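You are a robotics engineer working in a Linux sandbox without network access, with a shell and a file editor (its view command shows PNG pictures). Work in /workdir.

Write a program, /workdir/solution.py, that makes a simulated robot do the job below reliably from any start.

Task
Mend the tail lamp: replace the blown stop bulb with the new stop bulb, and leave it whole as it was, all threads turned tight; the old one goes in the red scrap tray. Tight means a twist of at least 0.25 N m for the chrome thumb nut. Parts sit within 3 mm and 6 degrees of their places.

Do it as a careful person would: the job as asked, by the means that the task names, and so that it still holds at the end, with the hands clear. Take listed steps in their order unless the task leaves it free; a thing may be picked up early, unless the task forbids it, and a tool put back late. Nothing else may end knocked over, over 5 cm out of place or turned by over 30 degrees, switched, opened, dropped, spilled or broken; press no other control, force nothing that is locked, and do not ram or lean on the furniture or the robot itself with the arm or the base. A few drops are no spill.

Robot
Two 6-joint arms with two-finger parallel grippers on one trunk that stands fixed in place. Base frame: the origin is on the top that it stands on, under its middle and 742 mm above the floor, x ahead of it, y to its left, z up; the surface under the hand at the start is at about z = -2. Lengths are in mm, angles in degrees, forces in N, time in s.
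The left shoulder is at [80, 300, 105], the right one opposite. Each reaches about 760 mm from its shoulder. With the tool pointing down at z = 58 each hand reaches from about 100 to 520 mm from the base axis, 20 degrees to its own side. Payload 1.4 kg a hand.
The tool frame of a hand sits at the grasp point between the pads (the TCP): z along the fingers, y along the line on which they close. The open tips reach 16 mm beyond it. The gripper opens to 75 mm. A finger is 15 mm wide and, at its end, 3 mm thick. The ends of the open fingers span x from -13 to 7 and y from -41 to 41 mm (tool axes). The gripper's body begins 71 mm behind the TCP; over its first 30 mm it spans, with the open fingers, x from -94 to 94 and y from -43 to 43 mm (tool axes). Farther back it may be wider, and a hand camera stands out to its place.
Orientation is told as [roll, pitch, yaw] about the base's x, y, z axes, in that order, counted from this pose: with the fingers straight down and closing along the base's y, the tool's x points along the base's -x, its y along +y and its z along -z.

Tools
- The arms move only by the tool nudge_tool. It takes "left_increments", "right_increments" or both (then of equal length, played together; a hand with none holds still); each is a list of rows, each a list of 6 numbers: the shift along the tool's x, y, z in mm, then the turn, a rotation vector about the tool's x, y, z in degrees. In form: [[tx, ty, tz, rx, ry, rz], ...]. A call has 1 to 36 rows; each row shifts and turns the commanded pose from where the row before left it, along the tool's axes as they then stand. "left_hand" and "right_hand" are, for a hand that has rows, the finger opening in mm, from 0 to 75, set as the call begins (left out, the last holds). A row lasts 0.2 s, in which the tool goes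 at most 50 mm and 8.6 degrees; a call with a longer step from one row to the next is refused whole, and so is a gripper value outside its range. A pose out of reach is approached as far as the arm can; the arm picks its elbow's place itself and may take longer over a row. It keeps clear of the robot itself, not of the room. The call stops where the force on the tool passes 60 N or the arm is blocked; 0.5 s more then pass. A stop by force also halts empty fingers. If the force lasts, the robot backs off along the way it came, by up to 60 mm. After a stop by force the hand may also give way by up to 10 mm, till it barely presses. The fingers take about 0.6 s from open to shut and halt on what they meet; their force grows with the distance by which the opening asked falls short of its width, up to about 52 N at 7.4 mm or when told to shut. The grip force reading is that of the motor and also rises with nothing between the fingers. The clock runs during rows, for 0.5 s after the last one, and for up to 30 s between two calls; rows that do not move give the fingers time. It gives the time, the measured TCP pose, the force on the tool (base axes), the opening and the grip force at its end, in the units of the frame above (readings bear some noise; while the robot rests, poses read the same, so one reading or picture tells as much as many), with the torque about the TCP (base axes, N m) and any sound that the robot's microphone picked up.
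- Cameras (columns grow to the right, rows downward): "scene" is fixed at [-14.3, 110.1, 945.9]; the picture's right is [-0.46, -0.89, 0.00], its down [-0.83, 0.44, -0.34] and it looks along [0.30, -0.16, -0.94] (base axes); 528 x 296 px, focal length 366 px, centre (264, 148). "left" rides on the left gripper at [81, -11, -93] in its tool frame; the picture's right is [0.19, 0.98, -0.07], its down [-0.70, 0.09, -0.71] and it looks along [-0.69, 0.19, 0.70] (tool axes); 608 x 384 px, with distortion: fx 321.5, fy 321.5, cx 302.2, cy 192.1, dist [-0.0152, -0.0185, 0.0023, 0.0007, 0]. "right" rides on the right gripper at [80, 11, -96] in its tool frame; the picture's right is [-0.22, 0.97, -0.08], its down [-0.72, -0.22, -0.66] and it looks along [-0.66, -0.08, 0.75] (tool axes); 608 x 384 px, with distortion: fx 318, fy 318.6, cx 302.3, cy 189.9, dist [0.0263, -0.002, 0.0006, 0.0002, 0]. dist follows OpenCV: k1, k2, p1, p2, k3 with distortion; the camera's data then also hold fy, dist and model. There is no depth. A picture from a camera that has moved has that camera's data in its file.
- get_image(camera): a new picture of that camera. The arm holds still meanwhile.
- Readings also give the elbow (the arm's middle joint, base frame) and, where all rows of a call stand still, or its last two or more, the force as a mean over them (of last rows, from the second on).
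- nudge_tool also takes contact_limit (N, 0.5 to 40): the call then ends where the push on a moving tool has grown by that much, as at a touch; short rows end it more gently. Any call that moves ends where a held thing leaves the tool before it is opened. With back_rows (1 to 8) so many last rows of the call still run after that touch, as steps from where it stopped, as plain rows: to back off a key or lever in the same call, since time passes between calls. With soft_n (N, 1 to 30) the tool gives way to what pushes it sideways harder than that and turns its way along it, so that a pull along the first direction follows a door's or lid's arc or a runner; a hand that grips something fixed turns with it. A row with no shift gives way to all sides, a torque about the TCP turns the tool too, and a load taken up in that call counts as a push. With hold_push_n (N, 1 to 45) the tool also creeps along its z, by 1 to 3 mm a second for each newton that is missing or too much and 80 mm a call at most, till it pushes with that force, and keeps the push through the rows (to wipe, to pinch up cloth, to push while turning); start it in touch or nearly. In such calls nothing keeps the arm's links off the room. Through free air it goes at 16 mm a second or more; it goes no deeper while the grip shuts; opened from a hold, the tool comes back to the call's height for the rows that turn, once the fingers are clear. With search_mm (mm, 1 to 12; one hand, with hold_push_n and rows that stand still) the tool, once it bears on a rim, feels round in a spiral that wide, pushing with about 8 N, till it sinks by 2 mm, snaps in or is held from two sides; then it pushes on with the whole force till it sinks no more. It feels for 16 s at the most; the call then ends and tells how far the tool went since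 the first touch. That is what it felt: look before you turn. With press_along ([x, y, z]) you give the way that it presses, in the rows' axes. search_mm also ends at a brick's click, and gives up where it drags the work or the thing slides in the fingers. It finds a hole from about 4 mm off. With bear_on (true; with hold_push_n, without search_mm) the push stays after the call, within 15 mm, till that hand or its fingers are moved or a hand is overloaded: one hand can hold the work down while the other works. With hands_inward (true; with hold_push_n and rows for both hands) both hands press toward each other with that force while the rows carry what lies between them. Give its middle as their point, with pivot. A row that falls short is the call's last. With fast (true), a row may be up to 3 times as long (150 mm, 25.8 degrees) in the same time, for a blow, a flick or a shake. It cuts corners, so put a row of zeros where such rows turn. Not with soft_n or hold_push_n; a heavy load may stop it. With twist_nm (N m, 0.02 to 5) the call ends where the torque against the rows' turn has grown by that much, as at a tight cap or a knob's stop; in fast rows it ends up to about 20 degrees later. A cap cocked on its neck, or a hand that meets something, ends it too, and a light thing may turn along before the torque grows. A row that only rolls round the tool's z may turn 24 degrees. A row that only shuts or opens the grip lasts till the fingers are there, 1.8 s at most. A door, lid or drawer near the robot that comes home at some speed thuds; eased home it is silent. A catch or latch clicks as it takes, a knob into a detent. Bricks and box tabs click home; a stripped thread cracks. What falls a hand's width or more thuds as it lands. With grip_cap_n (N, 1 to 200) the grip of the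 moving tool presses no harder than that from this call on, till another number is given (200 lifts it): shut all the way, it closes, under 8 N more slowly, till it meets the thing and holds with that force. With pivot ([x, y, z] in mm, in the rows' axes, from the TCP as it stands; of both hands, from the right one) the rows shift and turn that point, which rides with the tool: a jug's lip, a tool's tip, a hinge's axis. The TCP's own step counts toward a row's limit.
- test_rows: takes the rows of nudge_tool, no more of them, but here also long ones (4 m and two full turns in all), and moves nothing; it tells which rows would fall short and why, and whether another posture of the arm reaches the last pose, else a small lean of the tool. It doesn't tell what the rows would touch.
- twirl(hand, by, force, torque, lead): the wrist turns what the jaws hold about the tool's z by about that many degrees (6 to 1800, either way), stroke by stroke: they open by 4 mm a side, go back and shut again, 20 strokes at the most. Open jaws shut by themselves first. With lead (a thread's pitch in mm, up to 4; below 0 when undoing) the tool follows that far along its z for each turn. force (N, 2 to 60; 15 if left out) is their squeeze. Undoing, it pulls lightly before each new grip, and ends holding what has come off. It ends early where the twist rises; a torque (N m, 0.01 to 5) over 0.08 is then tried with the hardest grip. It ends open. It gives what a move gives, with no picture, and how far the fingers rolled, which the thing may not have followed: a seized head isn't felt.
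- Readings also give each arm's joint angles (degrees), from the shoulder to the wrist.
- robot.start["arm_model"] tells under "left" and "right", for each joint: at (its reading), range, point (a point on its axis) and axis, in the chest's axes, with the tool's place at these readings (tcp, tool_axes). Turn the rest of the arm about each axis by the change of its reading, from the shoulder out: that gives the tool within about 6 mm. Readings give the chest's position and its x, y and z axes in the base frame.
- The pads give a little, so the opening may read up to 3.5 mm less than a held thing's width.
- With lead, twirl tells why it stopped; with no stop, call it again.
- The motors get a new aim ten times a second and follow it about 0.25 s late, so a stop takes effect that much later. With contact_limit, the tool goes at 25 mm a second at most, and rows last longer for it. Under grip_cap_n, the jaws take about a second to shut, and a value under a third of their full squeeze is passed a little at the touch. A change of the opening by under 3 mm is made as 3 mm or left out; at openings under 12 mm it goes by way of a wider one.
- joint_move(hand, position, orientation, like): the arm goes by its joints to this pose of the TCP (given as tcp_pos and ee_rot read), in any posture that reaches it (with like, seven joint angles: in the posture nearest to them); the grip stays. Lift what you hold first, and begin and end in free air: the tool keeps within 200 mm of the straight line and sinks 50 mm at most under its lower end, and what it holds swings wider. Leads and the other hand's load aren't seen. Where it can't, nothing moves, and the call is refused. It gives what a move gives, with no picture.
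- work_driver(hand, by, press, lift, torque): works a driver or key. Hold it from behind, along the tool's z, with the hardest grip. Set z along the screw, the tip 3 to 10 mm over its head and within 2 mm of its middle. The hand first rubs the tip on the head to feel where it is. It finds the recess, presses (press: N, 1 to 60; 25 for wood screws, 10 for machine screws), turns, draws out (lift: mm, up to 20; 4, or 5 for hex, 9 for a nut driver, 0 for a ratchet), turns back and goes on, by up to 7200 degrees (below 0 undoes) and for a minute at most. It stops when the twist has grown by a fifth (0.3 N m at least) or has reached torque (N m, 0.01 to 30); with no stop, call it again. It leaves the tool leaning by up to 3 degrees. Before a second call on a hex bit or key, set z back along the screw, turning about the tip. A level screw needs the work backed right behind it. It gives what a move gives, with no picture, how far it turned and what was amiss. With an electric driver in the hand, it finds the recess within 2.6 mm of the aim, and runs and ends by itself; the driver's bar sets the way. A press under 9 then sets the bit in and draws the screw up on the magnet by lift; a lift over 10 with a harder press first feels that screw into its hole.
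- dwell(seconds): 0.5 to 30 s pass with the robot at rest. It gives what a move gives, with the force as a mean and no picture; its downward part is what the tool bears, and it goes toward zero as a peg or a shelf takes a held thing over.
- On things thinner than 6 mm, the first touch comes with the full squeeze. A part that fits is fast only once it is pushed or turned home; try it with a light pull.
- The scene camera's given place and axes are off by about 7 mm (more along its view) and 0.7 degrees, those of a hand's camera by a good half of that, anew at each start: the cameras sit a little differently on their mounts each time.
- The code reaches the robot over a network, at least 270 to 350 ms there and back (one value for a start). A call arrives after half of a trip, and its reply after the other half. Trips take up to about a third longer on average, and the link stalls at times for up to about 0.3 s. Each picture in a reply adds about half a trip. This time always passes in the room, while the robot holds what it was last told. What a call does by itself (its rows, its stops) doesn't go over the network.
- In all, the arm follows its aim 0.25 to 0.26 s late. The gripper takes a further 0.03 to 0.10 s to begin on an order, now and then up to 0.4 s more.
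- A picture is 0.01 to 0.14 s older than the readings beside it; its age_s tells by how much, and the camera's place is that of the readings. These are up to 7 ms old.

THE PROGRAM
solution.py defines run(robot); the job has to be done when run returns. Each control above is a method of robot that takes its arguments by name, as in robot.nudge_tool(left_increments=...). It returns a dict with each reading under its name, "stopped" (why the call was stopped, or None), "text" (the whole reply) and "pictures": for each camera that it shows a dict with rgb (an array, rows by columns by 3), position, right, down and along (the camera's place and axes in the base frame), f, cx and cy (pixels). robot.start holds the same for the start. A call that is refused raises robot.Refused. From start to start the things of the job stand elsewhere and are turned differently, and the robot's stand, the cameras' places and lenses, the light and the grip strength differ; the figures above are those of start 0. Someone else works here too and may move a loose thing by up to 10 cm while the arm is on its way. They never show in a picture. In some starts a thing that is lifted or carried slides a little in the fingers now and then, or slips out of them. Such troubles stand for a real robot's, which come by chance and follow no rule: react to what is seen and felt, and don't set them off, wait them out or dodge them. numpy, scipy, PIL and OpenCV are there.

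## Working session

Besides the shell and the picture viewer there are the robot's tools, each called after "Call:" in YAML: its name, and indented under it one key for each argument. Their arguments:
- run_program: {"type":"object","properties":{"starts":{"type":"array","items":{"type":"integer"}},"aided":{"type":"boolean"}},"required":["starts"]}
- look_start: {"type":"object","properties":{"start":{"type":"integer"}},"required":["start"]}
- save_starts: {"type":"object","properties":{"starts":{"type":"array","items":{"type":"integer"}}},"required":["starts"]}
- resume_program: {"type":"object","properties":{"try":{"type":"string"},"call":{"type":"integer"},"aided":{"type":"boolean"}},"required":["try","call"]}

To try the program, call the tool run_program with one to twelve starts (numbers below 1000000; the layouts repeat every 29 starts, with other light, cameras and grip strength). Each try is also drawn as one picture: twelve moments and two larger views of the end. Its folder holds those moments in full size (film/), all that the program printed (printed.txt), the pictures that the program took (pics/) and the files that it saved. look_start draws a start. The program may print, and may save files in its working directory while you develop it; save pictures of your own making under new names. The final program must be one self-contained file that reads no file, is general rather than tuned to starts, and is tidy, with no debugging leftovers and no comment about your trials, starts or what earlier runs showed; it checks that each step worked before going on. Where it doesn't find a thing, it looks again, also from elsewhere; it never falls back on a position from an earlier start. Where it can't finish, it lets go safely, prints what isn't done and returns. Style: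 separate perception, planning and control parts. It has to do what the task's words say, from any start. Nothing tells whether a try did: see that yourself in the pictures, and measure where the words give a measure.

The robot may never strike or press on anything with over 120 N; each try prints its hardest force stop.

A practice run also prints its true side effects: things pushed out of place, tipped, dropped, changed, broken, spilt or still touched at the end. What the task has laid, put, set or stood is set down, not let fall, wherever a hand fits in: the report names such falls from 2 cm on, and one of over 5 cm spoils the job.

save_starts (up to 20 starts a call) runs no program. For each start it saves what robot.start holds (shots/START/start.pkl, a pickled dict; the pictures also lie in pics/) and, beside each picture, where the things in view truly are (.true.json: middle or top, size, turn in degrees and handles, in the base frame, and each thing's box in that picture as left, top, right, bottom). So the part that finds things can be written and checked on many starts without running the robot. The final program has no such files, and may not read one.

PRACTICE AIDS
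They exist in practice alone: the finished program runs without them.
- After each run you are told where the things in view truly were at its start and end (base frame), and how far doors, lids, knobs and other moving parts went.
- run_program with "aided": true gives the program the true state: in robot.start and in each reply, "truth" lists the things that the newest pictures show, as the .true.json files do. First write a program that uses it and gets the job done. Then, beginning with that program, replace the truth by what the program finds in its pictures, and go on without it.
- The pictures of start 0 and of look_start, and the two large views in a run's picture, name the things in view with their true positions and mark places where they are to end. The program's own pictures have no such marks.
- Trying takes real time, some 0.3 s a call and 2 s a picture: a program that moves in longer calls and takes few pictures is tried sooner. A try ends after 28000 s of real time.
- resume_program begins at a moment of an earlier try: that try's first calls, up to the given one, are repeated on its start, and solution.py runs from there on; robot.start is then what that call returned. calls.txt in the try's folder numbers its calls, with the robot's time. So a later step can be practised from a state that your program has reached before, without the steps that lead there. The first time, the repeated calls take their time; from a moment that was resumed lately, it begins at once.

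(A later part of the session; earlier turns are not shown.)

```bash
cd /workdir && cat src/80_job*
```

```text
# ======================================================================
# The job
# ======================================================================

class Repair(Worker):
    SNUG, TIGHT_ENOUGH, TIGHT = 0.2, 0.29, 0.35
    FIRM_GRIP, HARDEST_GRIP = 40, 200
    ATTEMPTS = 5

    # ------------------------------------------------------------------ turning nuts

    def come_to_nut(self, stroke, yaw):
        nut, arm = stroke.nut, self.arms[stroke.side]
        seen = self.bench.height_in_seat(nut, self.come_over(arm, stroke.tool(yaw, 0), nut), nut.height)
        height = nut.height if seen is None else np.clip(seen, 0, nut.LANDING)
        self.descend(arm, stroke.tool(yaw, height), nut.RISE - height)
        return arm, height

    def grip_nut(self, stroke, yaw, height, force=None):
        arm, nut = self.arms[stroke.side], stroke.nut
        nut.pose = raised(nut.seat, height)
        arm.settle(stroke.tool(yaw, height), 1.5, 3)
        self.clasp(arm, nut, force)

    def wind_back(self, stroke, yaws, height):
        arm = self.arms[stroke.side]
        arm.set_fingers(stroke.nut.opening)
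        arm.trace([stroke.tool(yaw, height) for yaw in yaws], 30)

    def unscrew(self, nut):
        """Turns a nut until a light pull lifts it; ends holding it."""
        stroke = self.planner.stroke(nut)
        yaws, share = stroke.yaws, np.ptp(stroke.yaws) / 360
        arm, height = self.come_to_nut(stroke, yaws[0])
        for _ in range(int(12 / share)):
            self.grip_nut(stroke, yaws[0], height, self.HARDEST_GRIP if height < 1.5 else None)
            height = min(height + share * nut.PITCH, nut.LANDING)
            arm.trace([stroke.tool(yaw, height) for yaw in yaws[1:]], 30, bearing=True, rest=1)
            if height > nut.LANDING - 1.8 and arm.tug():
                nut.pose = arm.pose @ inverse(stroke.grasp)
                arm.take_up(nut)
                arm.line(stroke.tool(yaws[-1], nut.RISE), 5, rest=1)
                self.look(arm)
                return arm
            self.wind_back(stroke, yaws[-2::-1], height)
        arm.line(stroke.tool(yaws[0], nut.RISE))
        raise Trouble(f"the {nut.name} does not come off")

    def turn_down(self, stroke, height, twist, yaws, stride, push=0.0, force=None):
        """One clockwise stroke; tells whether the nut withstood it with that twist."""
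        arm = self.arms[stroke.side]
        self.grip_nut(stroke, yaws[0], height, force)
        reply = arm.trace([stroke.tool(yaw, height - push) for yaw in yaws[1:]], stride, bearing=True, twist_nm=twist)
        reached = np.argmin([angle_between(stroke.tool(yaw, 0)[:3, 1], arm.pose[:3, 1]) for yaw in yaws])
        if push and not reply["stopped"]:
            arm.ease()
        self.wind_back(stroke, yaws[reached::-1], height)
        return bool(reply["stopped"])

    def screw_down(self, nut):
        """Turns a nut until it withstands the full twist, and sees that it is down on its seat."""
        stroke = self.planner.stroke(nut)
        yaws, share = stroke.yaws[::-1], np.ptp(stroke.yaws) / 360
        arm, height = self.come_to_nut(stroke, yaws[0])
        twists, tight = itertools.chain([self.TIGHT] * 2, itertools.repeat(self.TIGHT_ENOUGH)), False
        for _ in range(int(10 / share)):
            if self.turn_down(stroke, height, self.SNUG, yaws, 30, push=4.0 * (height > nut.LANDING - 1.5)):
                tight = self.turn_down(stroke, height, next(twists), yaws[:10], 2.5, force=self.HARDEST_GRIP)
                if tight:
                    break
            height = max(height - share * nut.PITCH, 0)
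        arm.line(stroke.tool(yaws[0], nut.RISE), rest=1)
        self.check_seat(nut, 0, nut.LANDING)
        if not tight or nut.height > self.LEEWAY:
            self.take_off(nut)
            raise Trouble(f"the {nut.name} does not run down its thread")

    # ------------------------------------------------------------------ steps

    def take_stock(self):
        self.survey()
        for thing in (self.bench.tray, self.bench.lamp.new_bulb):
            self.views.append(self.find(thing))
        self.bench.map_clutter(self.views)

    def spots_for(self, part):
        """Places to put a part by that leave room for the surround and for the work on the socket."""
        lamp, reserved = self.bench.lamp, []
        if lamp.surround.seated and part is not lamp.surround:
            spots = self.planner.spots(lamp.surround, lamp.surround.seat)
            carry = self.planner.carry(lamp.surround, spots, False)
            _, spot = self.planner.destination(carry.side, lamp.surround, carry.grasp, spots)
            reserved = apply(spot, lamp.surround.cloud())
        if part is lamp.lens:
            reserved = apply(part.seat, np.vstack([ring(radius) for radius in (60, 90, 120)]))
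        return self.planner.spots(part, part.seat, reserved)

    def take_off(self, part):
        if not part.seated:
            self.locate(part)
        if part.seated or part.perched:
            spots = self.spots_for(part)
            self.put_by(self.unscrew(part) if isinstance(part, Nut) and part.seated else self.fetch(part, spots), spots)

    def is_scrapped(self):
        tray = self.bench.tray
        if tray.holds_bulb(self.find(tray)):
            return True
        views = (self.look_at(tray.pose[:3, 3], tray, yaw=yaw) for yaw in (-90, 90))
        return any(view and tray.holds_bulb(view) for view in views)

    def scrap(self, bulb):
        tray = self.bench.tray
        if bulb.seated or not self.is_scrapped():
            if not bulb.seated:
                self.locate(bulb)
            arm = self.fetch(bulb, self.planner.places_in(tray, bulb))
            for _ in range(3):
                self.find(tray)
                goal, view = self.hover(arm, self.planner.places_in(tray, bulb))
                if self.bench.search(tray, view).has_colour(tray.pose):
                    break
            else:
                raise Trouble("the tray does not show under the hand")
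            self.lower(arm, goal)
            self.release(arm)
            if not self.is_scrapped():
                raise Trouble(f"the {bulb.name} does not show in the tray")
        bulb.pose = None

    def press_home(self, bulb):
        """Pushes a bulb down, harder each time, until it withstands a light pull."""
        arm = self.pick(bulb, self.planner.carry(bulb, [(place, 0.0) for place in bulb.alike(bulb.seat)], True),
                        self.FIRM_GRIP)
        start = arm.pose
        for force in (34, 41, 48):
            arm.bear_down(force)
            loose = arm.tug()
            if not loose:
                break
            arm.line(start, 3, bearing=True)
        self.release(arm)
        self.check_seat(bulb, 0, bulb.LANDING if loose else 0.7)
        if loose:
            raise Trouble(f"the {bulb.name} does not hold in its socket")

    def put_on(self, part):
        if not part.seated:
            self.locate(part)
        if not part.seated:
            self.seat(part)
        if isinstance(part, Bulb):
            self.press_home(part)
        elif isinstance(part, Nut):
            self.screw_down(part)

    def steps(self):
        yield "find the lamp, the tray and the new bulb", self.take_stock
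        lamp = self.bench.lamp
        covers = [lamp.lens, lamp.surround] + lamp.nuts
        plan = [("take off", self.take_off, part) for part in covers[::-1]]
        plan += [("scrap", self.scrap, lamp.old_bulb), ("put in", self.put_on, lamp.new_bulb)]
        plan += [("put back", self.put_on, part) for part in covers]
        for verb, action, part in plan:
            yield f"{verb} the {part.name}", functools.partial(action, part)
        yield "draw the hands back", functools.partial(self.engage, None)

    def recover(self):
        arm = self.busy
        if arm and arm.load:
            self.put_by(arm, self.planner.spots_as_held(arm.load, arm.pose))

    def give_up(self):
        """Lays down what a hand still holds and draws the hands back, as far as that can be done."""
        for step in (self.recover, self.recover, functools.partial(self.engage, None)):
            with contextlib.suppress(Trouble):
                step()

    def attempt(self, action):
        for tries_left in reversed(range(self.ATTEMPTS)):
            try:
                self.recover()
                return action()
            except Trouble:
                if not tries_left:
                    raise

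    def run(self):
        for name, action in self.steps():
            try:
                self.attempt(action)
            except Trouble as trouble:
                self.give_up()
                print(f"Not done: {name}, and what follows it ({trouble}).")
                return


def run(robot):
    Repair(robot).run()
```

```bash
cd /workdir && cat src/75_worker*
```

```text
# ======================================================================
# Control: looking for things, taking them and putting them in their places
# ======================================================================

class Worker:
    LEEWAY = 2.3  # how far a part may seem off the height at which it belongs

    def __init__(self, robot):
        self.link = Link(robot)
        self.arms = {side: Arm(self.link, side) for side in SIDES}
        self.mounts = {side: camera_mount(Picture(robot.start["pictures"][side]), arm.read_pose, arm.opening)
                       for side, arm in self.arms.items()}
        self.bench, self.planner, self.busy, self.views = None, None, None, []

    # ------------------------------------------------------------------ moving

    def joints(self):
        return {side: arm.joints for side, arm in self.arms.items()}

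    def travel(self, arm, goal, opening=None):
        widest = max(arm.opening, opening or 0)
        for posture in self.planner.route(arm.side, arm.joints, goal, widest, arm.load):
            arm.follow([posture], 22 if arm.load else 30, rest=1, opening=opening)
            if np.abs(arm.joints - posture).max() > 5:
                arm.ease()
                raise NoWay(f"the {arm.side} arm was held up")

    def engage(self, arm):
        """Makes this the working arm, and sends the other to rest."""
        if self.busy not in (None, arm):
            self.travel(self.busy, REST)
        self.busy = arm

    def go(self, arm, tool, opening=None):
        self.engage(arm)
        arm.play = np.zeros(6)
        self.travel(arm, arm.joints_for(tool).clip(Linkage.LOW, Linkage.HIGH), opening)

    # ------------------------------------------------------------------ looking

    def snap(self, arm):
        return arm.side, self.link.picture(arm.side), self.joints(), arm.opening, arm.load

    def adopt_calibration(self):
        for side, arm in self.arms.items():
            arm.linkage = self.bench.calibration.linkages[side]

    def look(self, arm):
        """Takes a picture, and from it where the hand is and how its load lies."""
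        shot = self.snap(arm)
        view = self.bench.hand_view(*shot)
        arm.play = self.bench.sight(view)
        self.adopt_calibration()
        view.shows_load = bool(arm.load) and self.bench.follow_load(arm.load, view, arm.opening)
        return view

    def look_at(self, point, thing, sides=SIDES, yaw=0):
        """A close view of a point, or None if no camera gets there."""
        arms = [arm for arm in self.arms.values() if arm.load] or [self.arms[side] for side in sides]
        choices = [(arm, *self.planner.viewpoint(arm.side, point, thing, yaw)) for arm in arms]
        for arm, _, tool in sorted(choices, key=lambda choice: choice[1] + 4 * (choice[0] is not self.busy)):
            if tool is not None:
                with contextlib.suppress(NoWay):
                    self.go(arm, tool, None if arm.load else 75)
                    return self.look(arm)
        return None

    def sweep(self):
        """Pictures from both hands, drawn in and swung over the bench; they end at rest."""
        shots = []
        for arm in self.arms.values():
            for swing in (80, 35, -10, REST[0]):
                arm.follow([np.r_[swing, REST[1:]]], rest=1, opening=0)
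                shots.append(self.snap(arm))
        return shots

    def survey(self):
        """Finds the lamp, calibrates both arms by it and maps the bench."""
        for arm in self.arms.values():
            arm.follow([np.r_[arm.joints[0], REST[1:]]], opening=0)
        shots, scene = self.sweep(), self.link.picture("scene")
        pictures = [("scene", scene)] + [shot[:2] for shot in shots]
        places = (find_lamp(View(name, picture, picture.stated)) for name, picture in pictures)
        place = next((place for place in places if place is not None), None)
        if place is None:
            raise Trouble("the lamp is not to be seen")
        bench = self.bench = Bench(self.mounts, place)
        self.planner = Planner(bench)
        views = [bench.hand_view(*shot) for shot in shots]
        bench.calibrate(views)
        self.adopt_calibration()
        self.views = views + [bench.scene_view(scene, self.joints())]
        bench.learn_colours(self.views)
        bench.map_clutter(self.views)
        for side, nut in zip(SIDES, bench.lamp.nuts):
            for yaw in (-70, 0, 70):
                point = apply(bench.lamp.housing.pose, [0.6 * nut.x, 0, 88])
                self.views += filter(None, [self.look_at(point, bench.lamp.housing, [side], yaw)])
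        for view in self.views:
            if view.name in SIDES:
                bench.place_camera(view)

    def places_to_look(self, thing):
        """Where it was, where something like it shows, and last what the lamp and the distance hide."""
        if thing.pose is not None:
            last = thing.pose[:3, 3] * (X + Y)
            yield from [last] + list(last + ring(75, corners=4))
            self.engage(None)
            self.views = [self.bench.hand_view(*shot) for shot in self.sweep()]
            self.views.append(self.bench.scene_view(self.link.picture("scene"), self.joints()))
        leads = self.bench.leads(thing, self.views)
        yield from leads[:2]
        yield from apply(self.bench.lamp.housing.pose, lattice([-90, 0, 90], [70], [0]))
        yield from leads[2:6]
        yield from apply(self.bench.lamp.housing.pose, [[0, -70, 0], [-170, 0, 0], [170, 0, 0]])
        yield from lattice([400, 250, 120], range(-525, 526, 150), [0])

    def find(self, thing):
        """Sees from close by where a loose thing lies; if it has fallen, views from two sides have to agree."""
        looks = [(0, 0), (70, 12), (-70, 12)] if thing.fallen else [(0, 45)] * 3
        for point in self.places_to_look(thing):
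            for yaw, within in looks:
                view = self.look_at(point * (X + Y) + 12 * Z, thing, yaw=yaw)
                place = self.bench.search(thing, view).find(point, 200) if view else None
                if place is not None:
                    before, point = point, apply(place, thing.middle)
                    if np.linalg.norm((point - before)[:2]) < within:
                        self.bench.note(thing, place, view)
                        return view
                elif yaw == 0:
                    break
        raise Trouble(f"the {thing.name} is not to be found")

    def is_in_seat(self, part, views, lowest, highest, needed=1):
        """Whether so many views show a part square over its seat, between these heights; then it counts as seated."""
        heights = (self.bench.height_in_seat(part, view, (lowest + highest) / 2) for view in views if view)
        heights = (h for h in heights if h is not None and lowest - self.LEEWAY < h < highest + self.LEEWAY)
        heights = list(itertools.islice(heights, needed))
        part.seated = len(heights) == needed
        if part.seated:
            part.pose, part.fallen = raised(part.seat, np.clip(np.mean(heights), lowest, highest)), False
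        return part.seated

    def check_seat(self, part, lowest, highest):
        """Sees that a part is in its seat, if need be from other sides too."""
        part.pose = raised(part.seat, highest)
        part.go_astray()
        views = (self.look(self.busy) if yaw is None else self.look_at(part.pose[:3, 3], part, yaw=yaw)
                 for yaw in (None, 0, 70))
        if not self.is_in_seat(part, views, lowest, highest):
            raise Trouble(f"the {part.name} does not sit right")

    def locate(self, part):
        """Finds a part that is out of its seat. If it fell over the lamp, it may be back in it or lie on the lamp."""
        point = apply(part.pose, part.middle) * (X + Y) + Housing.PLATE_TOP * Z
        if part.fallen and self.bench.lamp.housing.distance(point) < 45 + part.SPAN:
            views = list(filter(None, (self.look_at(point, part, yaw=yaw) for yaw in (-90, 0, 90))))
            if self.is_in_seat(part, views, 0, part.LANDING, needed=2):
                return
            place = self.bench.hunt(part, views)
            if place is not None:
                part.pose = place
                return
        self.find(part)

    # ------------------------------------------------------------------ taking and putting

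    def come_over(self, arm, tool, part):
        """Takes the open fingers over the pose in which they are to hold a part; returns a view from there."""
        try:
            self.go(arm, raised(tool, part.RISE), part.opening)
        except NoWay:
            self.planner.shunned[arm.side].append(tool)
            raise
        return self.look(arm)

    def descend(self, arm, tool, rise):
        """Brings the open fingers straight down to a pose, unless they meet something."""
        arm.settle(raised(tool, rise), 1.5, 3)
        for _ in range(2):
            arm.line(tool, 6, contact_limit=10)
            if arm.pose[2, 3] < tool[2, 3] + 6:
                return
        arm.line(raised(tool, rise))
        self.planner.shunned[arm.side].append(tool)
        raise Trouble("something is in the fingers' way")

    def clasp(self, arm, part, force=None):
        """Shuts the fingers and checks that the part is between them."""
        if abs(arm.grip(force or part.SQUEEZE) + 2 - part.width) > 4:
            arm.set_fingers(part.opening)
            arm.line(raised(arm.pose, part.RISE))
            part.go_astray()
            raise Trouble(f"the fingers missed the {part.name}")

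    def pick(self, part, carry, force=None):
        arm, part.pose = self.arms[carry.side], carry.start
        view = self.come_over(arm, part.pose @ carry.grasp, part)
        if not part.seated:
            place = self.bench.search(part, view).confirm(part.pose)
            if place is None:
                raise Trouble(f"the {part.name} is no longer where it was")
            part.pose = place
        tool = part.pose @ carry.grasp
        self.descend(arm, tool, part.RISE)
        arm.settle(tool)
        self.clasp(arm, part, force)
        arm.take_up(part)
        return arm

    def lift(self, arm):
        """Draws the load straight up, pulling harder while it sticks."""
        start, aim, part = arm.pose, arm.aim, arm.load
        for extra in (0, 12, 24, 36):
            arm.line(raised(start, part.RISE + extra), 4, bearing=True, rest=1)
            if arm.pose[2, 3] - start[2, 3] > part.RISE - 12:
                arm.accept_sag()
                arm.line(raised(start, part.RISE), 6)
                return
        arm.follow([aim], 4, rest=1, bearing=True)
        self.release(arm)
        raise Trouble(f"the {part.name} does not come loose")

    def release(self, arm):
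        part = arm.let_go()
        arm.set_fingers(part.opening)
        arm.line(raised(arm.pose, part.RISE), 8, rest=1)

    def lower(self, arm, goal):
        """Sets the load down by feel."""
        tool = goal @ inverse(arm.load.in_hand)
        arm.line(raised(tool, 10))
        arm.settle(raised(tool, 10), 2, 2)
        for _ in range(3):
            arm.line(raised(tool, -10), 2, contact_limit=4)
            if arm.pose[2, 3] < tool[2, 3] + 3:
                break

    def hover(self, arm, goals):
        """Takes the load over the best of the goals; returns that goal and a view from there."""
        part = arm.load
        for _ in range(8):
            _, goal = self.planner.destination(arm.side, part, inverse(part.in_hand), goals)
            if goal is None:
                break
            with contextlib.suppress(NoWay):
                self.go(arm, raised(goal, part.RISE) @ inverse(part.in_hand))
                return goal, self.look(arm)
            goals = [choice for choice in goals if np.linalg.norm(step_between(choice[0], goal)) > 28]
        raise Trouble(f"the {part.name} can't be brought to its place as it is held")

    def put_by(self, arm, spots):
        """Sets the load down on one of the spots that is bare, and sees that it lies there."""
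        part = arm.load
        for _ in range(4):
            goal, view = self.hover(arm, spots)
            footprint = apply(goal, part.cloud())[:, None] * (X + Y) + ring(8, corners=4)
            if self.bench.is_bare(view, footprint.reshape(-1, 3)):
                break
            self.bench.clutter.add(goal[:3, 3], 20, 15)
            spots = [spot for spot in spots if distance(spot[0], goal) > 60]
        else:
            raise Trouble(f"there is no room for the {part.name}")
        self.lower(arm, goal)
        self.release(arm)
        tipped = abs(goal[2, 2] - part.lying()[2, 2]) > 0.05
        place = None if tipped else self.bench.search(part, self.look(arm)).confirm(goal)
        part.fallen = place is None
        if part.fallen:
            self.find(part)
        else:
            part.pose = place

    def fetch(self, part, goals, seating=False):
        """Takes a part so that it can be brought to one of the goals, laying it anew first if need be."""
        for _ in range(5):
            carry = self.planner.carry(part, goals, seating)
            arm = self.pick(part, carry)
            self.lift(arm)
            self.look(arm)
            if carry.goals is goals:
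                return arm
            self.put_by(arm, carry.goals)
        raise Trouble(f"the {part.name} can't be brought to its place")

    def try_seat(self, arm, way_round, aside):
        """Lowers the load into its seat, aiming that far aside; returns the height at which it came to rest."""
        part = arm.load
        entry, landing = part.ENTRY * part.size, part.LANDING * part.size

        def goal(above):
            return shift(*aside) @ raised(part.seat @ way_round, above)

        def height():
            return (arm.pose @ part.in_hand - goal(0))[2, 3]

        arm.line(goal(entry + 5) @ inverse(part.in_hand), 4, rest=1)
        if not self.look(arm).shows_load:
            raise Trouble(f"the {part.name} does not show in the fingers")
        arm.settle(goal(entry + 4.5) @ inverse(part.in_hand), 1.5)
        arm.dip(goal(entry), 4)
        if height() > entry - 2:
            arm.rub()
        for _ in range(2):
            if height() > entry - 2:
                break
            place = arm.pose @ part.in_hand
            below = flat_pose(*place[:2, 3], goal(landing - 5)[2, 3], heading(place[:3, 0]))
            arm.line(below @ inverse(part.in_hand), 1.5, bearing=True, rest=2)
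            if height() < landing + self.LEEWAY:
                break
            arm.rub()
        reached = height()
        arm.ease()
        return reached

    def seat(self, part):
        """Fetches a part, lowers it into its seat and sees that it lies there.

        The camera tells least well how far off a nut is; the height at which it is stopped mends that.
        """
        goals = [(place, 0.0) for place in part.alike(part.seat)]
        arm = self.fetch(part, goals, seating=True)
        goal, view = self.hover(arm, goals)
        way_round = pose((inverse(part.seat) @ goal)[:3, :3])
        clear = raised(part.seat @ way_round, part.RISE)
        sight_line, misjudged = apply(clear, part.tip) - view.camera[:3, 3], np.zeros(3)
        arm.settle(clear @ inverse(part.in_hand))
        asides = part.PRECISION * np.array([0 * X, 0 * X, 5 * X, -5 * X, 4 * Y, -4 * Y, 10 * X, -10 * X])
        for aside in apply(turn(Z, heading(sight_line)), asides):
            height = self.try_seat(arm, way_round, misjudged + aside)
            if height < part.LANDING * part.size + self.LEEWAY:
                self.release(arm)
                return self.check_seat(part, 0.5 * part.LANDING, part.LANDING)
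            if isinstance(part, Nut):
                misjudged = sight_line / sight_line[2] * np.clip(misjudged[2] + height - part.ENTRY * part.size, -2, 2)
        arm.line(clear @ inverse(part.in_hand), 4)
        raise Trouble(f"the {part.name} does not go into its seat")
```

```bash
cd /workdir && cat src/30_parts*
```

```text
# ======================================================================
# Perception: what the things look like. The lamp's make is always the same, but its
# size varies, so all its measures are multiplied by one factor that is found by sight.
# ======================================================================

FINGERS_DOWN = pose(np.diag([-1.0, 1.0, -1.0]))
FINGER_OUTLINE = np.array([[7.21, 16.33, -35], [7.09, 7.21, -12.97], [6.97, 2.41, 13.84], [6.97, -0.32, 13.84],
                           [-3.77, -0.32, 13.93], [-16.63, -0.26, 0], [-34.83, 1.0, -20], [-50.22, 2.05, -37]])


def finger_outline(opening):
    """The edges of both fingers that a hand camera sees, in the tool's axes."""
    one = FINGER_OUTLINE + [0, opening / 2, 0]
    return Shape.line(one, X, closed=False) + Shape.line(one * [1, -1, 1], X, closed=False)


def hand_bulk(opening, pad=0.9):
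    """The fingers and the gripper's body as a screen, in the tool's axes."""
    def section(z, back, thick):
        return [[x, y + opening / 2, z] for x in (back - pad, 7.2 + pad) for y in (-0.3 - pad, thick + pad)]
    sections = [section(14 + pad, -4, 2.4), section(-13, -29, 7.2), section(-56, -76, 26), section(-72, -94, 26)]
    bulk = Shape.solid(oblong(56, 70, -62) - 38 * X, oblong(56, 70, -75) - 38 * X)
    for side in (1, -1):
        for a, b in zip(sections, sections[1:]):
            bulk += Shape.solid(np.array(a + b) * [1, side, 1])
    return bulk.blank()


class Thing:
    """Something on the bench whose make is known; pose is None while its place isn't.

    BOXES hold it. Other things are put down ELBOW_ROOM farther from it than from anything else,
    and it is looked at from STANDOFF farther away.
    """

    ELBOW_ROOM, STANDOFF = 0.0, 0.0
    size, in_hand = 1.0, None

    def __init__(self, name, place=None):
        self.name, self.pose, self.design = name, place, self.outline()

    def outline(self):
        return Shape()

    @property
    def shape(self):
        return self.design.sized(self.size)

    @property
    def boxes(self):
        return self.size * np.array(self.BOXES, float)

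    @property
    def middle(self):
        return (self.boxes[:, 0].min(0) + self.boxes[:, 1].max(0)) / 2

    def bulk(self, margin=0.0):
        return Shape(solids=[np.c_[np.vstack([-np.eye(3), np.eye(3)]), np.r_[low, -high] - margin]
                             for low, high in self.boxes])

    def cloud(self):
        return np.vstack([lattice(*(np.linspace(a, b, 2 + int((b - a) / 18)) for a, b in box.T)) for box in self.boxes])

    def distance(self, points):
        boxes = self.boxes
        beyond = np.abs(apply(inverse(self.pose), points)[..., None, :] - boxes.mean(1)) - np.ptp(boxes, axis=1) / 2
        return (np.linalg.norm(beyond.clip(0), axis=-1) + beyond.max(-1).clip(None, 0)).min(-1)


class Housing(Thing):
    """What is bolted to the bench. Its frame lies on the bench under its middle, x toward the red lens."""

    STUD_X, SOCKET_X, PLATE_TOP = 115.0, 39.65, 49.85
    BOXES = [((-125, -24, 0), (125, 24, PLATE_TOP)), ((7, -17, 0), (13, 17, 55)), ((66, -17, 0), (73, 17, 55)),
             ((69, -55, 0), (110, 55, 7)), ((-110, -55, 0), (-69, 55, 7)),
             ((112, -3, 0), (118, 3, 73)), ((-118, -3, 0), (-112, 3, 73))]

    def outline(self):
        shape = block(125.2, 23.95, 40, self.PLATE_TOP, 14.5) + Shape.line(ring(16.95, self.PLATE_TOP, self.SOCKET_X))
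        foot = Shape.line(oblong(19.55, 54.55, 3.2)) + block(13, 21, 0, 45).blank()
        foot += Shape.line(ring(5, 7.5, y=41.7)) + Shape.line(ring(5, 7.5, y=-41.7))
        stud = Shape.line(ring(11.1, 52.5)) + lathed((2.5, 52.5), (2.5, 72.3), (2, 73), crease=100)
        rib = Shape.solid(oblong(3.1, 16.8, self.PLATE_TOP), oblong(3.1, 16.8, 55.7), crease=100)
        for end in (1, -1):
            shape += foot.at(shift(end * 89.65)) + stud.at(shift(end * self.STUD_X))
            shape += rib.at(shift(self.SOCKET_X + end * 30.1))
        return shape


class Loose(Thing):
    """A thing that is searched for. Its frame lies in the middle of its underside.

    INSIDE are points within it, and AROUND points beside which the bench shows.
    It looks alike in WAYS turns about z, and is tried in steps of YAW_STEP, which finds it to within DOUBT.
    Its edges and its colour together have to score more than PROOF.
    """

    WAYS, YAW_STEP, DOUBT, PROOF = 2, 6, (4, 4, 2.2, 0.5, 0.5, 8), 0.46
    fallen = False

    def guises(self, guess):
        """The shapes and poses that it may have where something like it shows."""
        return [(self.shape, guess)]

    def colour(self, view):
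        """An image that is one where its colour shows."""
        return 1 - view.coloured(355, 12, 0.55)

    def likeness(self, view, place, offsets):
        """From 0 to 1: whether marks of its own show at that pose, moved by each of the offsets."""
        return 1.0

    def lying(self):
        """Its pose at rest on the point of the bench under it."""
        return np.eye(4)

    def steadied(self, spread):
        """That spread without any turn about its axis, if it is round."""
        return spread * np.c_[[1, 1, 1, 1, 1, self.WAYS == 2]]

    def alike(self, place):
        return [place @ turn(Z, 360 * k / self.WAYS) for k in range(self.WAYS)]


class Tray(Loose):
    FLOOR, STANDOFF, DOUBT = 4.0, 45.0, (10, 10, 2.2, 0.6, 0.6, 12)
    BOXES = [((-60, -49, 0), (60, 49, FLOOR)), ((-60, -49, 0), (-47, 49, 28)), ((47, -49, 0), (60, 49, 28)),
             ((-60, -49, 0), (60, -37, 28)), ((-60, 37, 0), (60, 49, 28))]
    INSIDE = lattice([0, -48, -24, 24, 48], [0, -40, 40], [22, 2])
    AROUND = np.vstack([lattice([-84, 84], [-25, 0, 25], [12]), lattice([-36, -12, 12, 36], [-73, 73], [12])])

    def guises(self, guess):
        return [(block(x, y, 0, 25.5, 2) + Shape.line(oblong(x - 3, y - 3, 25.5)), guess @ turn(Z, yaw))
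                for x, y, yaw in itertools.product((51.5, 54, 56.5, 59), (43, 45, 47), (0, 90))]

    def holds_bulb(self, view):
        """Whether the blackened glass of the blown bulb shows as a dark disc against its red."""
        middles = apply(self.pose, lattice(range(-45, 46, 3), range(-33, 34, 3), [15]))[:, None]
        middles = middles[view.read(view.uncovered(Shape()), middles[:, 0]) > 0.9]
        disc, rim = (view.read(view.picture.rgb[..., 0], middles + points @ view.camera[:3, :3].T)
                     for points in (np.vstack([ring(7, corners=12), ring(3.5, corners=6)]), ring(17)))
        return any((rim > 1.45 * np.sort(disc)[:, -4:-3]).mean(1) > 0.52)

    def colour(self, view):
        """Red, with the label and what lies in it painted over."""
        reach = 5 if view.name == "scene" else 21
        return cv2.morphologyEx(view.coloured(0, 20, 0.27), cv2.MORPH_CLOSE, np.ones((reach, reach)))


class Part(Loose):
    """A piece of the lamp.

    The fingers take it across WIDTH with the force SQUEEZE, GRIP_HEIGHT above its underside, after
    opening by ROOM more. RISE above its seat it is clear of the lamp; ENTRY above it, it meets
    what holds it in place; LANDING above it, it comes to rest when it is put on.
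    It may lie off by SLACK in the fingers and by PLAY in its seat. To go in, its tip and its
    ends, SPAN from the tip, have to be lined up to within PRECISION. Once it has fallen, it may
    also lie turned over by one of the TUMBLES.
    """

    ROOM, LANDING, SPAN, PRECISION, TUMBLES = 16.0, 0.0, 0.0, 0.35, []
    tip = np.zeros(3)

    def __init__(self, name, housing, x, seated=True):
        self.housing, self.x, self.seated = housing, x, seated
        super().__init__(name, self.seat if seated else None)

    @property
    def size(self):
        return self.housing.size

    @property
    def seat(self):
        return self.housing.pose @ shift(self.x * self.size, 0, self.SEAT_HEIGHT * self.size)

    @property
    def height(self):
        """How far it is above its seat."""
        return self.pose[2, 3] - self.seat[2, 3]

    @property
    def width(self):
        return self.WIDTH * self.size

    @property
    def opening(self):
        return min(self.width + self.ROOM, 75.0)

    def go_astray(self):
        """Notes that it may now lie anyhow, somewhere near its pose."""
        self.seated, self.fallen = False, True

    def about_middle(self, rotation):
        return shift(*self.middle) @ rotation @ shift(*-self.middle)

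    def lowest(self, place):
        return apply(place, self.shape.edges[:, :2])[..., 2].min()

    def resting(self, rotation):
        """Its pose when it is turned so and touches the bench, with its middle over the origin."""
        return shift(*-apply(rotation, self.middle)[:2], -self.lowest(rotation)) @ rotation

    @property
    def perched(self):
        """Whether it lies on something other than the bench."""
        return self.lowest(self.pose) > 12 or 8 < angle_between(self.pose[:3, 2], Z) < 55

    def guises(self, guess):
        base = flat_pose(*apply(guess, self.middle)[:2], 0, heading(guess[:3, 0]))
        return super().guises(guess) + [(self.shape, base @ self.resting(turn(Z, yaw) @ turn(*tumble)))
                                        for tumble in self.TUMBLES * self.fallen for yaw in range(0, 360, 20)]

    def mishaps(self, count):
        """Random poses in which it may have come to lie on the lamp, below where it was."""
        rng, lamp = np.random.default_rng(0), self.housing.pose
        last = inverse(lamp) @ self.pose
        for spread in np.linspace(0, 1.5, count):
            rest = turn(*self.TUMBLES[rng.integers(len(self.TUMBLES))]) if self.TUMBLES and rng.random() < 0.5 \
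                else pose(self.lying()[:3, :3])
            yaw = heading(last[:3, 0]) + (spread * rng.normal(0, 1400 / self.SPAN) if self.SPAN else rng.uniform(0, 360))
            tilt = from_step(rng.normal(size=6) * spread * [0, 0, 0, 14, 14, 0])
            x, y = np.clip(apply(last, self.middle)[:2] + spread * rng.normal(0, [25, 16]), [-135, -32], [135, 32])
            level = rng.choice([55, 55, 55, 87]) * self.size - self.SPAN * abs((tilt @ turn(Z, yaw))[2, 0]) * 0.7
            yield lamp @ shift(x, y, level) @ self.resting(tilt @ turn(Z, yaw) @ rest)

    def odd_grasps(self):
        return [shift(*self.middle) @ turn(Y, pitch) @ shift(z=12) @ FINGERS_DOWN for pitch in range(45, 316, 15)]

    def grasps(self):
        """Poses of the tool in its frame, each with a cost and whether it can be seated so."""
        grasps = [(shift(z=self.GRIP_HEIGHT - 10 + abs(pitch) / 10) @ turn(Y, pitch) @ shift(z=10) @ FINGERS_DOWN,
                   abs(pitch) / 4, True) for pitch in (0, -10, 10, -20, 20, -30)]
        return grasps + [(grasp, 8, False) for grasp in self.odd_grasps() if self.pose[2, 2] < 0.85]


class Nut(Part):
    BOXES = [((-11.5, -11.5, 0), (11.5, 11.5, 14.9))]
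    INSIDE = np.vstack([[0, 0, 8], ring(8.5, 14.9, corners=10), ring(6, 6, corners=6)])
    AROUND = ring(24, 7.5, corners=16)
    WAYS, YAW_STEP, PROOF, TUMBLES = 12, 360, 0.6, [(Y, 180), (Y, 90)]
    WIDTH, SQUEEZE, GRIP_HEIGHT, ROOM = 24.8, 30.0, 19.5, 14.0
    SEAT_HEIGHT, RISE, ENTRY, LANDING, PITCH = 61.7, 30.0, 10.9, 5.5, 0.9
    SLACK, PLAY = (1.2, 0.5, 1.2, 0.7, 2, 0.1), (0.5, 0.5, 2.5, 0.7, 0.7, 0)

    def outline(self):
        bore = Shape.line(ring(3.2, 14.9)) + Shape.line(ring(3.2), -Z)
        return lathed((12.15, 4.4), (12.15, 14.9)) + lathed((6.7, 0), (7.1, 4.4)) + bore


class Surround(Part):
    BOXES = [((-129, -29, 0), (-77, 29, 9)), ((77, -29, 0), (129, 29, 9)),
             ((-77, -29, 0), (77, -23, 9)), ((-77, 23, 0), (77, 29, 9))]
    INSIDE = np.vstack([lattice([100, 86, 120, -86, -100, -120], [0, -17, 17], [9]),
                        lattice([-60, -20, 20, 60], [-26, 26], [5])])
    AROUND = np.vstack([lattice([-65, -40, 0, 40, 65], [-10, 10], [5]), lattice([-143, 143], [-12, 12], [5]),
                        lattice([-110, -60, 0, 60, 110], [-41, 41], [5])])
    YAW_STEP, STANDOFF, DOUBT = 3, 30.0, (4, 4, 2.2, 0.5, 0.5, 3)
    WIDTH, SQUEEZE, GRIP_HEIGHT = 57.7, 40.0, 17.5
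    SEAT_HEIGHT, RISE, ENTRY, SPAN = 52.7, 46.0, 19.5, Housing.STUD_X
    SLACK, PLAY = (1.5, 0.5, 1.2, 0.7, 1.5, 0.7), (0.7, 0.7, 3, 1, 1, 0.4)

    def outline(self):
        holes = [Shape.line(ring(3.6, 9, end * Housing.STUD_X)) for end in (1, -1)]
        return sum(holes, block(130, 28.85, 0, 9, 20) + Shape.line(oblong(77.45, 23.4, 9)))


class Lens(Part):
    BOXES = [((-38, -24, 0), (38, 24, 37.45))]
    INSIDE = lattice([0, -29, 29], [0, -16, 16], [18, 4, 33])
    AROUND = np.vstack([lattice([-62, 62], [-15, 0, 15], [18]), lattice([-28, -10, 10, 28], [-48, 48], [18])])
    TUMBLES = [(Y, 180), (Y, 94), (X, 97)]
    WIDTH, SQUEEZE, GRIP_HEIGHT, ROOM = 45.0, 20.0, 26.0, 20.0
    SEAT_HEIGHT, RISE, ENTRY, SPAN, PRECISION = 49.6, 44.0, 6.0, 36.0, 0.5
    SLACK, PLAY = (1.5, 0.5, 1.2, 1, 2, 1), (1.5, 1.5, 2.5, 2.5, 2.5, 2)

    def outline(self):
        dome = Shape.solid(oblong(36.5, 23.35, 0, 7.1), oblong(36, 21.9, 32.7, 7.1), oblong(32.9, 19, 37.45, 5.1),
                           crease=100)
        flange = oblong(38.6, 25.9, 0.7, 2.7)
        return dome + Shape.line(flange) + Shape.line(flange, -Z)

    @property
    def on_side(self):
        return abs(self.pose[2, 1]) > 0.75

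    @property
    def width(self):
        return 38 * self.size if self.on_side else super().width

    def odd_grasps(self):
        across = self.about_middle(turn(X, 90 * self.on_side))
        return [across @ grasp for grasp in super().odd_grasps()]

    def colour(self, view):
        return view.coloured(0, 20, 0.36)


class Bulb(Part):
    """Its frame lies in the middle of its glass, z away from its cap."""

    GLASS, CAP, LENGTH, LYING_TILT = 11.9, 7.47, 32.65, 81.0
    BOXES = [((-10, -10, -14), (10, 10, 10)), ((-7, -7, -LENGTH), (7, 7, -14))]
    INSIDE = np.vstack([lattice([0], [0, -6, 6], [0, -6, 6]), lattice([0], [-3, 3], [-15, -19, -23, -26, -28])])
    AROUND = np.vstack([lattice([0], [-22, 22], [-8, 3]), lattice([0], [-16, 16], [-30, -21, 16]),
                        lattice([0], [-6, 6], [-42, 22])])
    WAYS, YAW_STEP = 24, 10
    WIDTH, SQUEEZE, ROOM = 23.8, 24.0, 13.0
    SEAT_HEIGHT, RISE, ENTRY, LANDING, PRECISION = 66.2, 34.0, 16.1, 3.5, 0.45
    SLACK, PLAY = (1.2, 0.5, 1.2, 4, 4, 4), (1, 1, 4, 3, 3, 0)

    def outline(self):
        angles = np.radians(np.arange(-15, 90, 15))
        dome = zip(self.GLASS * np.cos(angles), 12.3 * np.sin(angles))
        profiles = [[(7.8, -15.15), (8.8, -11.5), (10.58, -8), *dome], [(7.8, -15.15), (9.26, -15.85), (9.26, -17.2)],
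                    [(self.CAP, -17.2), (self.CAP, -31.7), (5.07, -self.LENGTH)]]
        return sum((lathed(*profile, crease=100) for profile in profiles), Shape())

    @property
    def tip(self):
        return -self.LENGTH * self.size * Z

    def likeness(self, view, place, offsets):
        """Its brass cap is warmer in colour than its glass."""
        glass, cap = (view.read(view.tint.sum(2), offsets[:, None] + apply(place, lattice([0], ys, zs)))
                      for ys, zs in (((-6, 0, 6), (-6, 0, 6)), ((-4, 0, 4), (-25, -29))))
        return ramp(np.median(cap, axis=1) - np.percentile(glass, 75, axis=1), -0.1, 0.2)

    def lying(self):
        return shift(z=self.GLASS * self.size) @ turn(Y, self.LYING_TILT)

    def settings(self):
        """Poses in which it can be let go over a point, each with a cost."""
        leaning = [(shift(z=self.size * (self.LENGTH * np.cos(a) + self.CAP * np.sin(a))) @ turn(Y, np.degrees(a)),
                    8 - 6 * a) for a in np.radians([45, 32, 20])]
        return [(self.lying(), 0.0)] + leaning

    def alike(self, place):
        if place[2, 2] > 0.9:
            return super().alike(place)
        return [flat_pose(*place[:3, 3], heading(place[:3, 2])) @ turn(Y, angle_between(place[:3, 2], Z))]

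    def grasps(self):
        """From above, or slanting so that a lying bulb can be stood up, or askew to get at it in a corner."""
        grasps = [(turn(Z, flip) @ turn(Y, pitch) @ shift(z=5.5) @ FINGERS_DOWN, abs(pitch) / 4, True)
                  for pitch in (0, -12, -24) for flip in (0, 180)]
        for slant, roll, skew, flip in itertools.product((48, 53, 58, 68, 81, 96, 111), (0, 15, -15), (0, 20, -20),
                                                         (0, 180)):
            grasp = turn(Z, roll) @ turn(Y, -slant) @ turn(Z, flip + skew) @ shift(z=7 + abs(roll) / 6)
            seats = slant < 60 and not (roll or skew or flip)
            cost = abs(slant - 53) / 20 if seats else abs(slant - 81) / 30 + abs(roll) / 5 + abs(skew) / 10
            grasps.append((grasp @ FINGERS_DOWN, 12 + cost, seats))
        return grasps


class NewBulb(Bulb):
    ELBOW_ROOM = 25.0

    def likeness(self, view, place, offsets):
        """Its glass is also paler than the bench."""
        middles = (offsets + place[:3, 3])[:, None]
        glass, bench = (np.median(view.read(view.pallor, middles + ring(radius, corners=8)), axis=1) for radius in (5, 24))
        return super().likeness(view, place, offsets) * ramp(glass / (bench + 1), 1.3, 1.8)


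class Lamp:
    """The housing and all its parts."""

    def __init__(self, place):
        housing = self.housing = Housing("lamp", place)
        self.nuts = [Nut("nut at the red end", housing, Housing.STUD_X),
                     Nut("nut at the amber end", housing, -Housing.STUD_X)]
        self.surround = Surround("surround", housing, 0)
        self.lens = Lens("red lens", housing, Housing.SOCKET_X)
        self.amber_lens = Lens("amber lens", housing, -Housing.SOCKET_X)
        self.old_bulb = Bulb("blown bulb", housing, Housing.SOCKET_X)
        self.new_bulb = NewBulb("new bulb", housing, Housing.SOCKET_X, seated=False)
        self.parts = self.nuts + [self.surround, self.lens, self.amber_lens, self.old_bulb, self.new_bulb]

    def shape(self):
        """The housing with what is seated on it, in its own frame."""
        back = inverse(self.housing.pose)
        return sum((part.shape.at(back @ part.pose) for part in self.parts if part.seated), self.housing.shape)

    def resize(self, size):
        offsets = {part: inverse(part.seat) @ part.pose for part in self.parts if part.seated}
        self.housing.size = size
        for part, offset in offsets.items():
            part.pose = part.seat @ offset
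```

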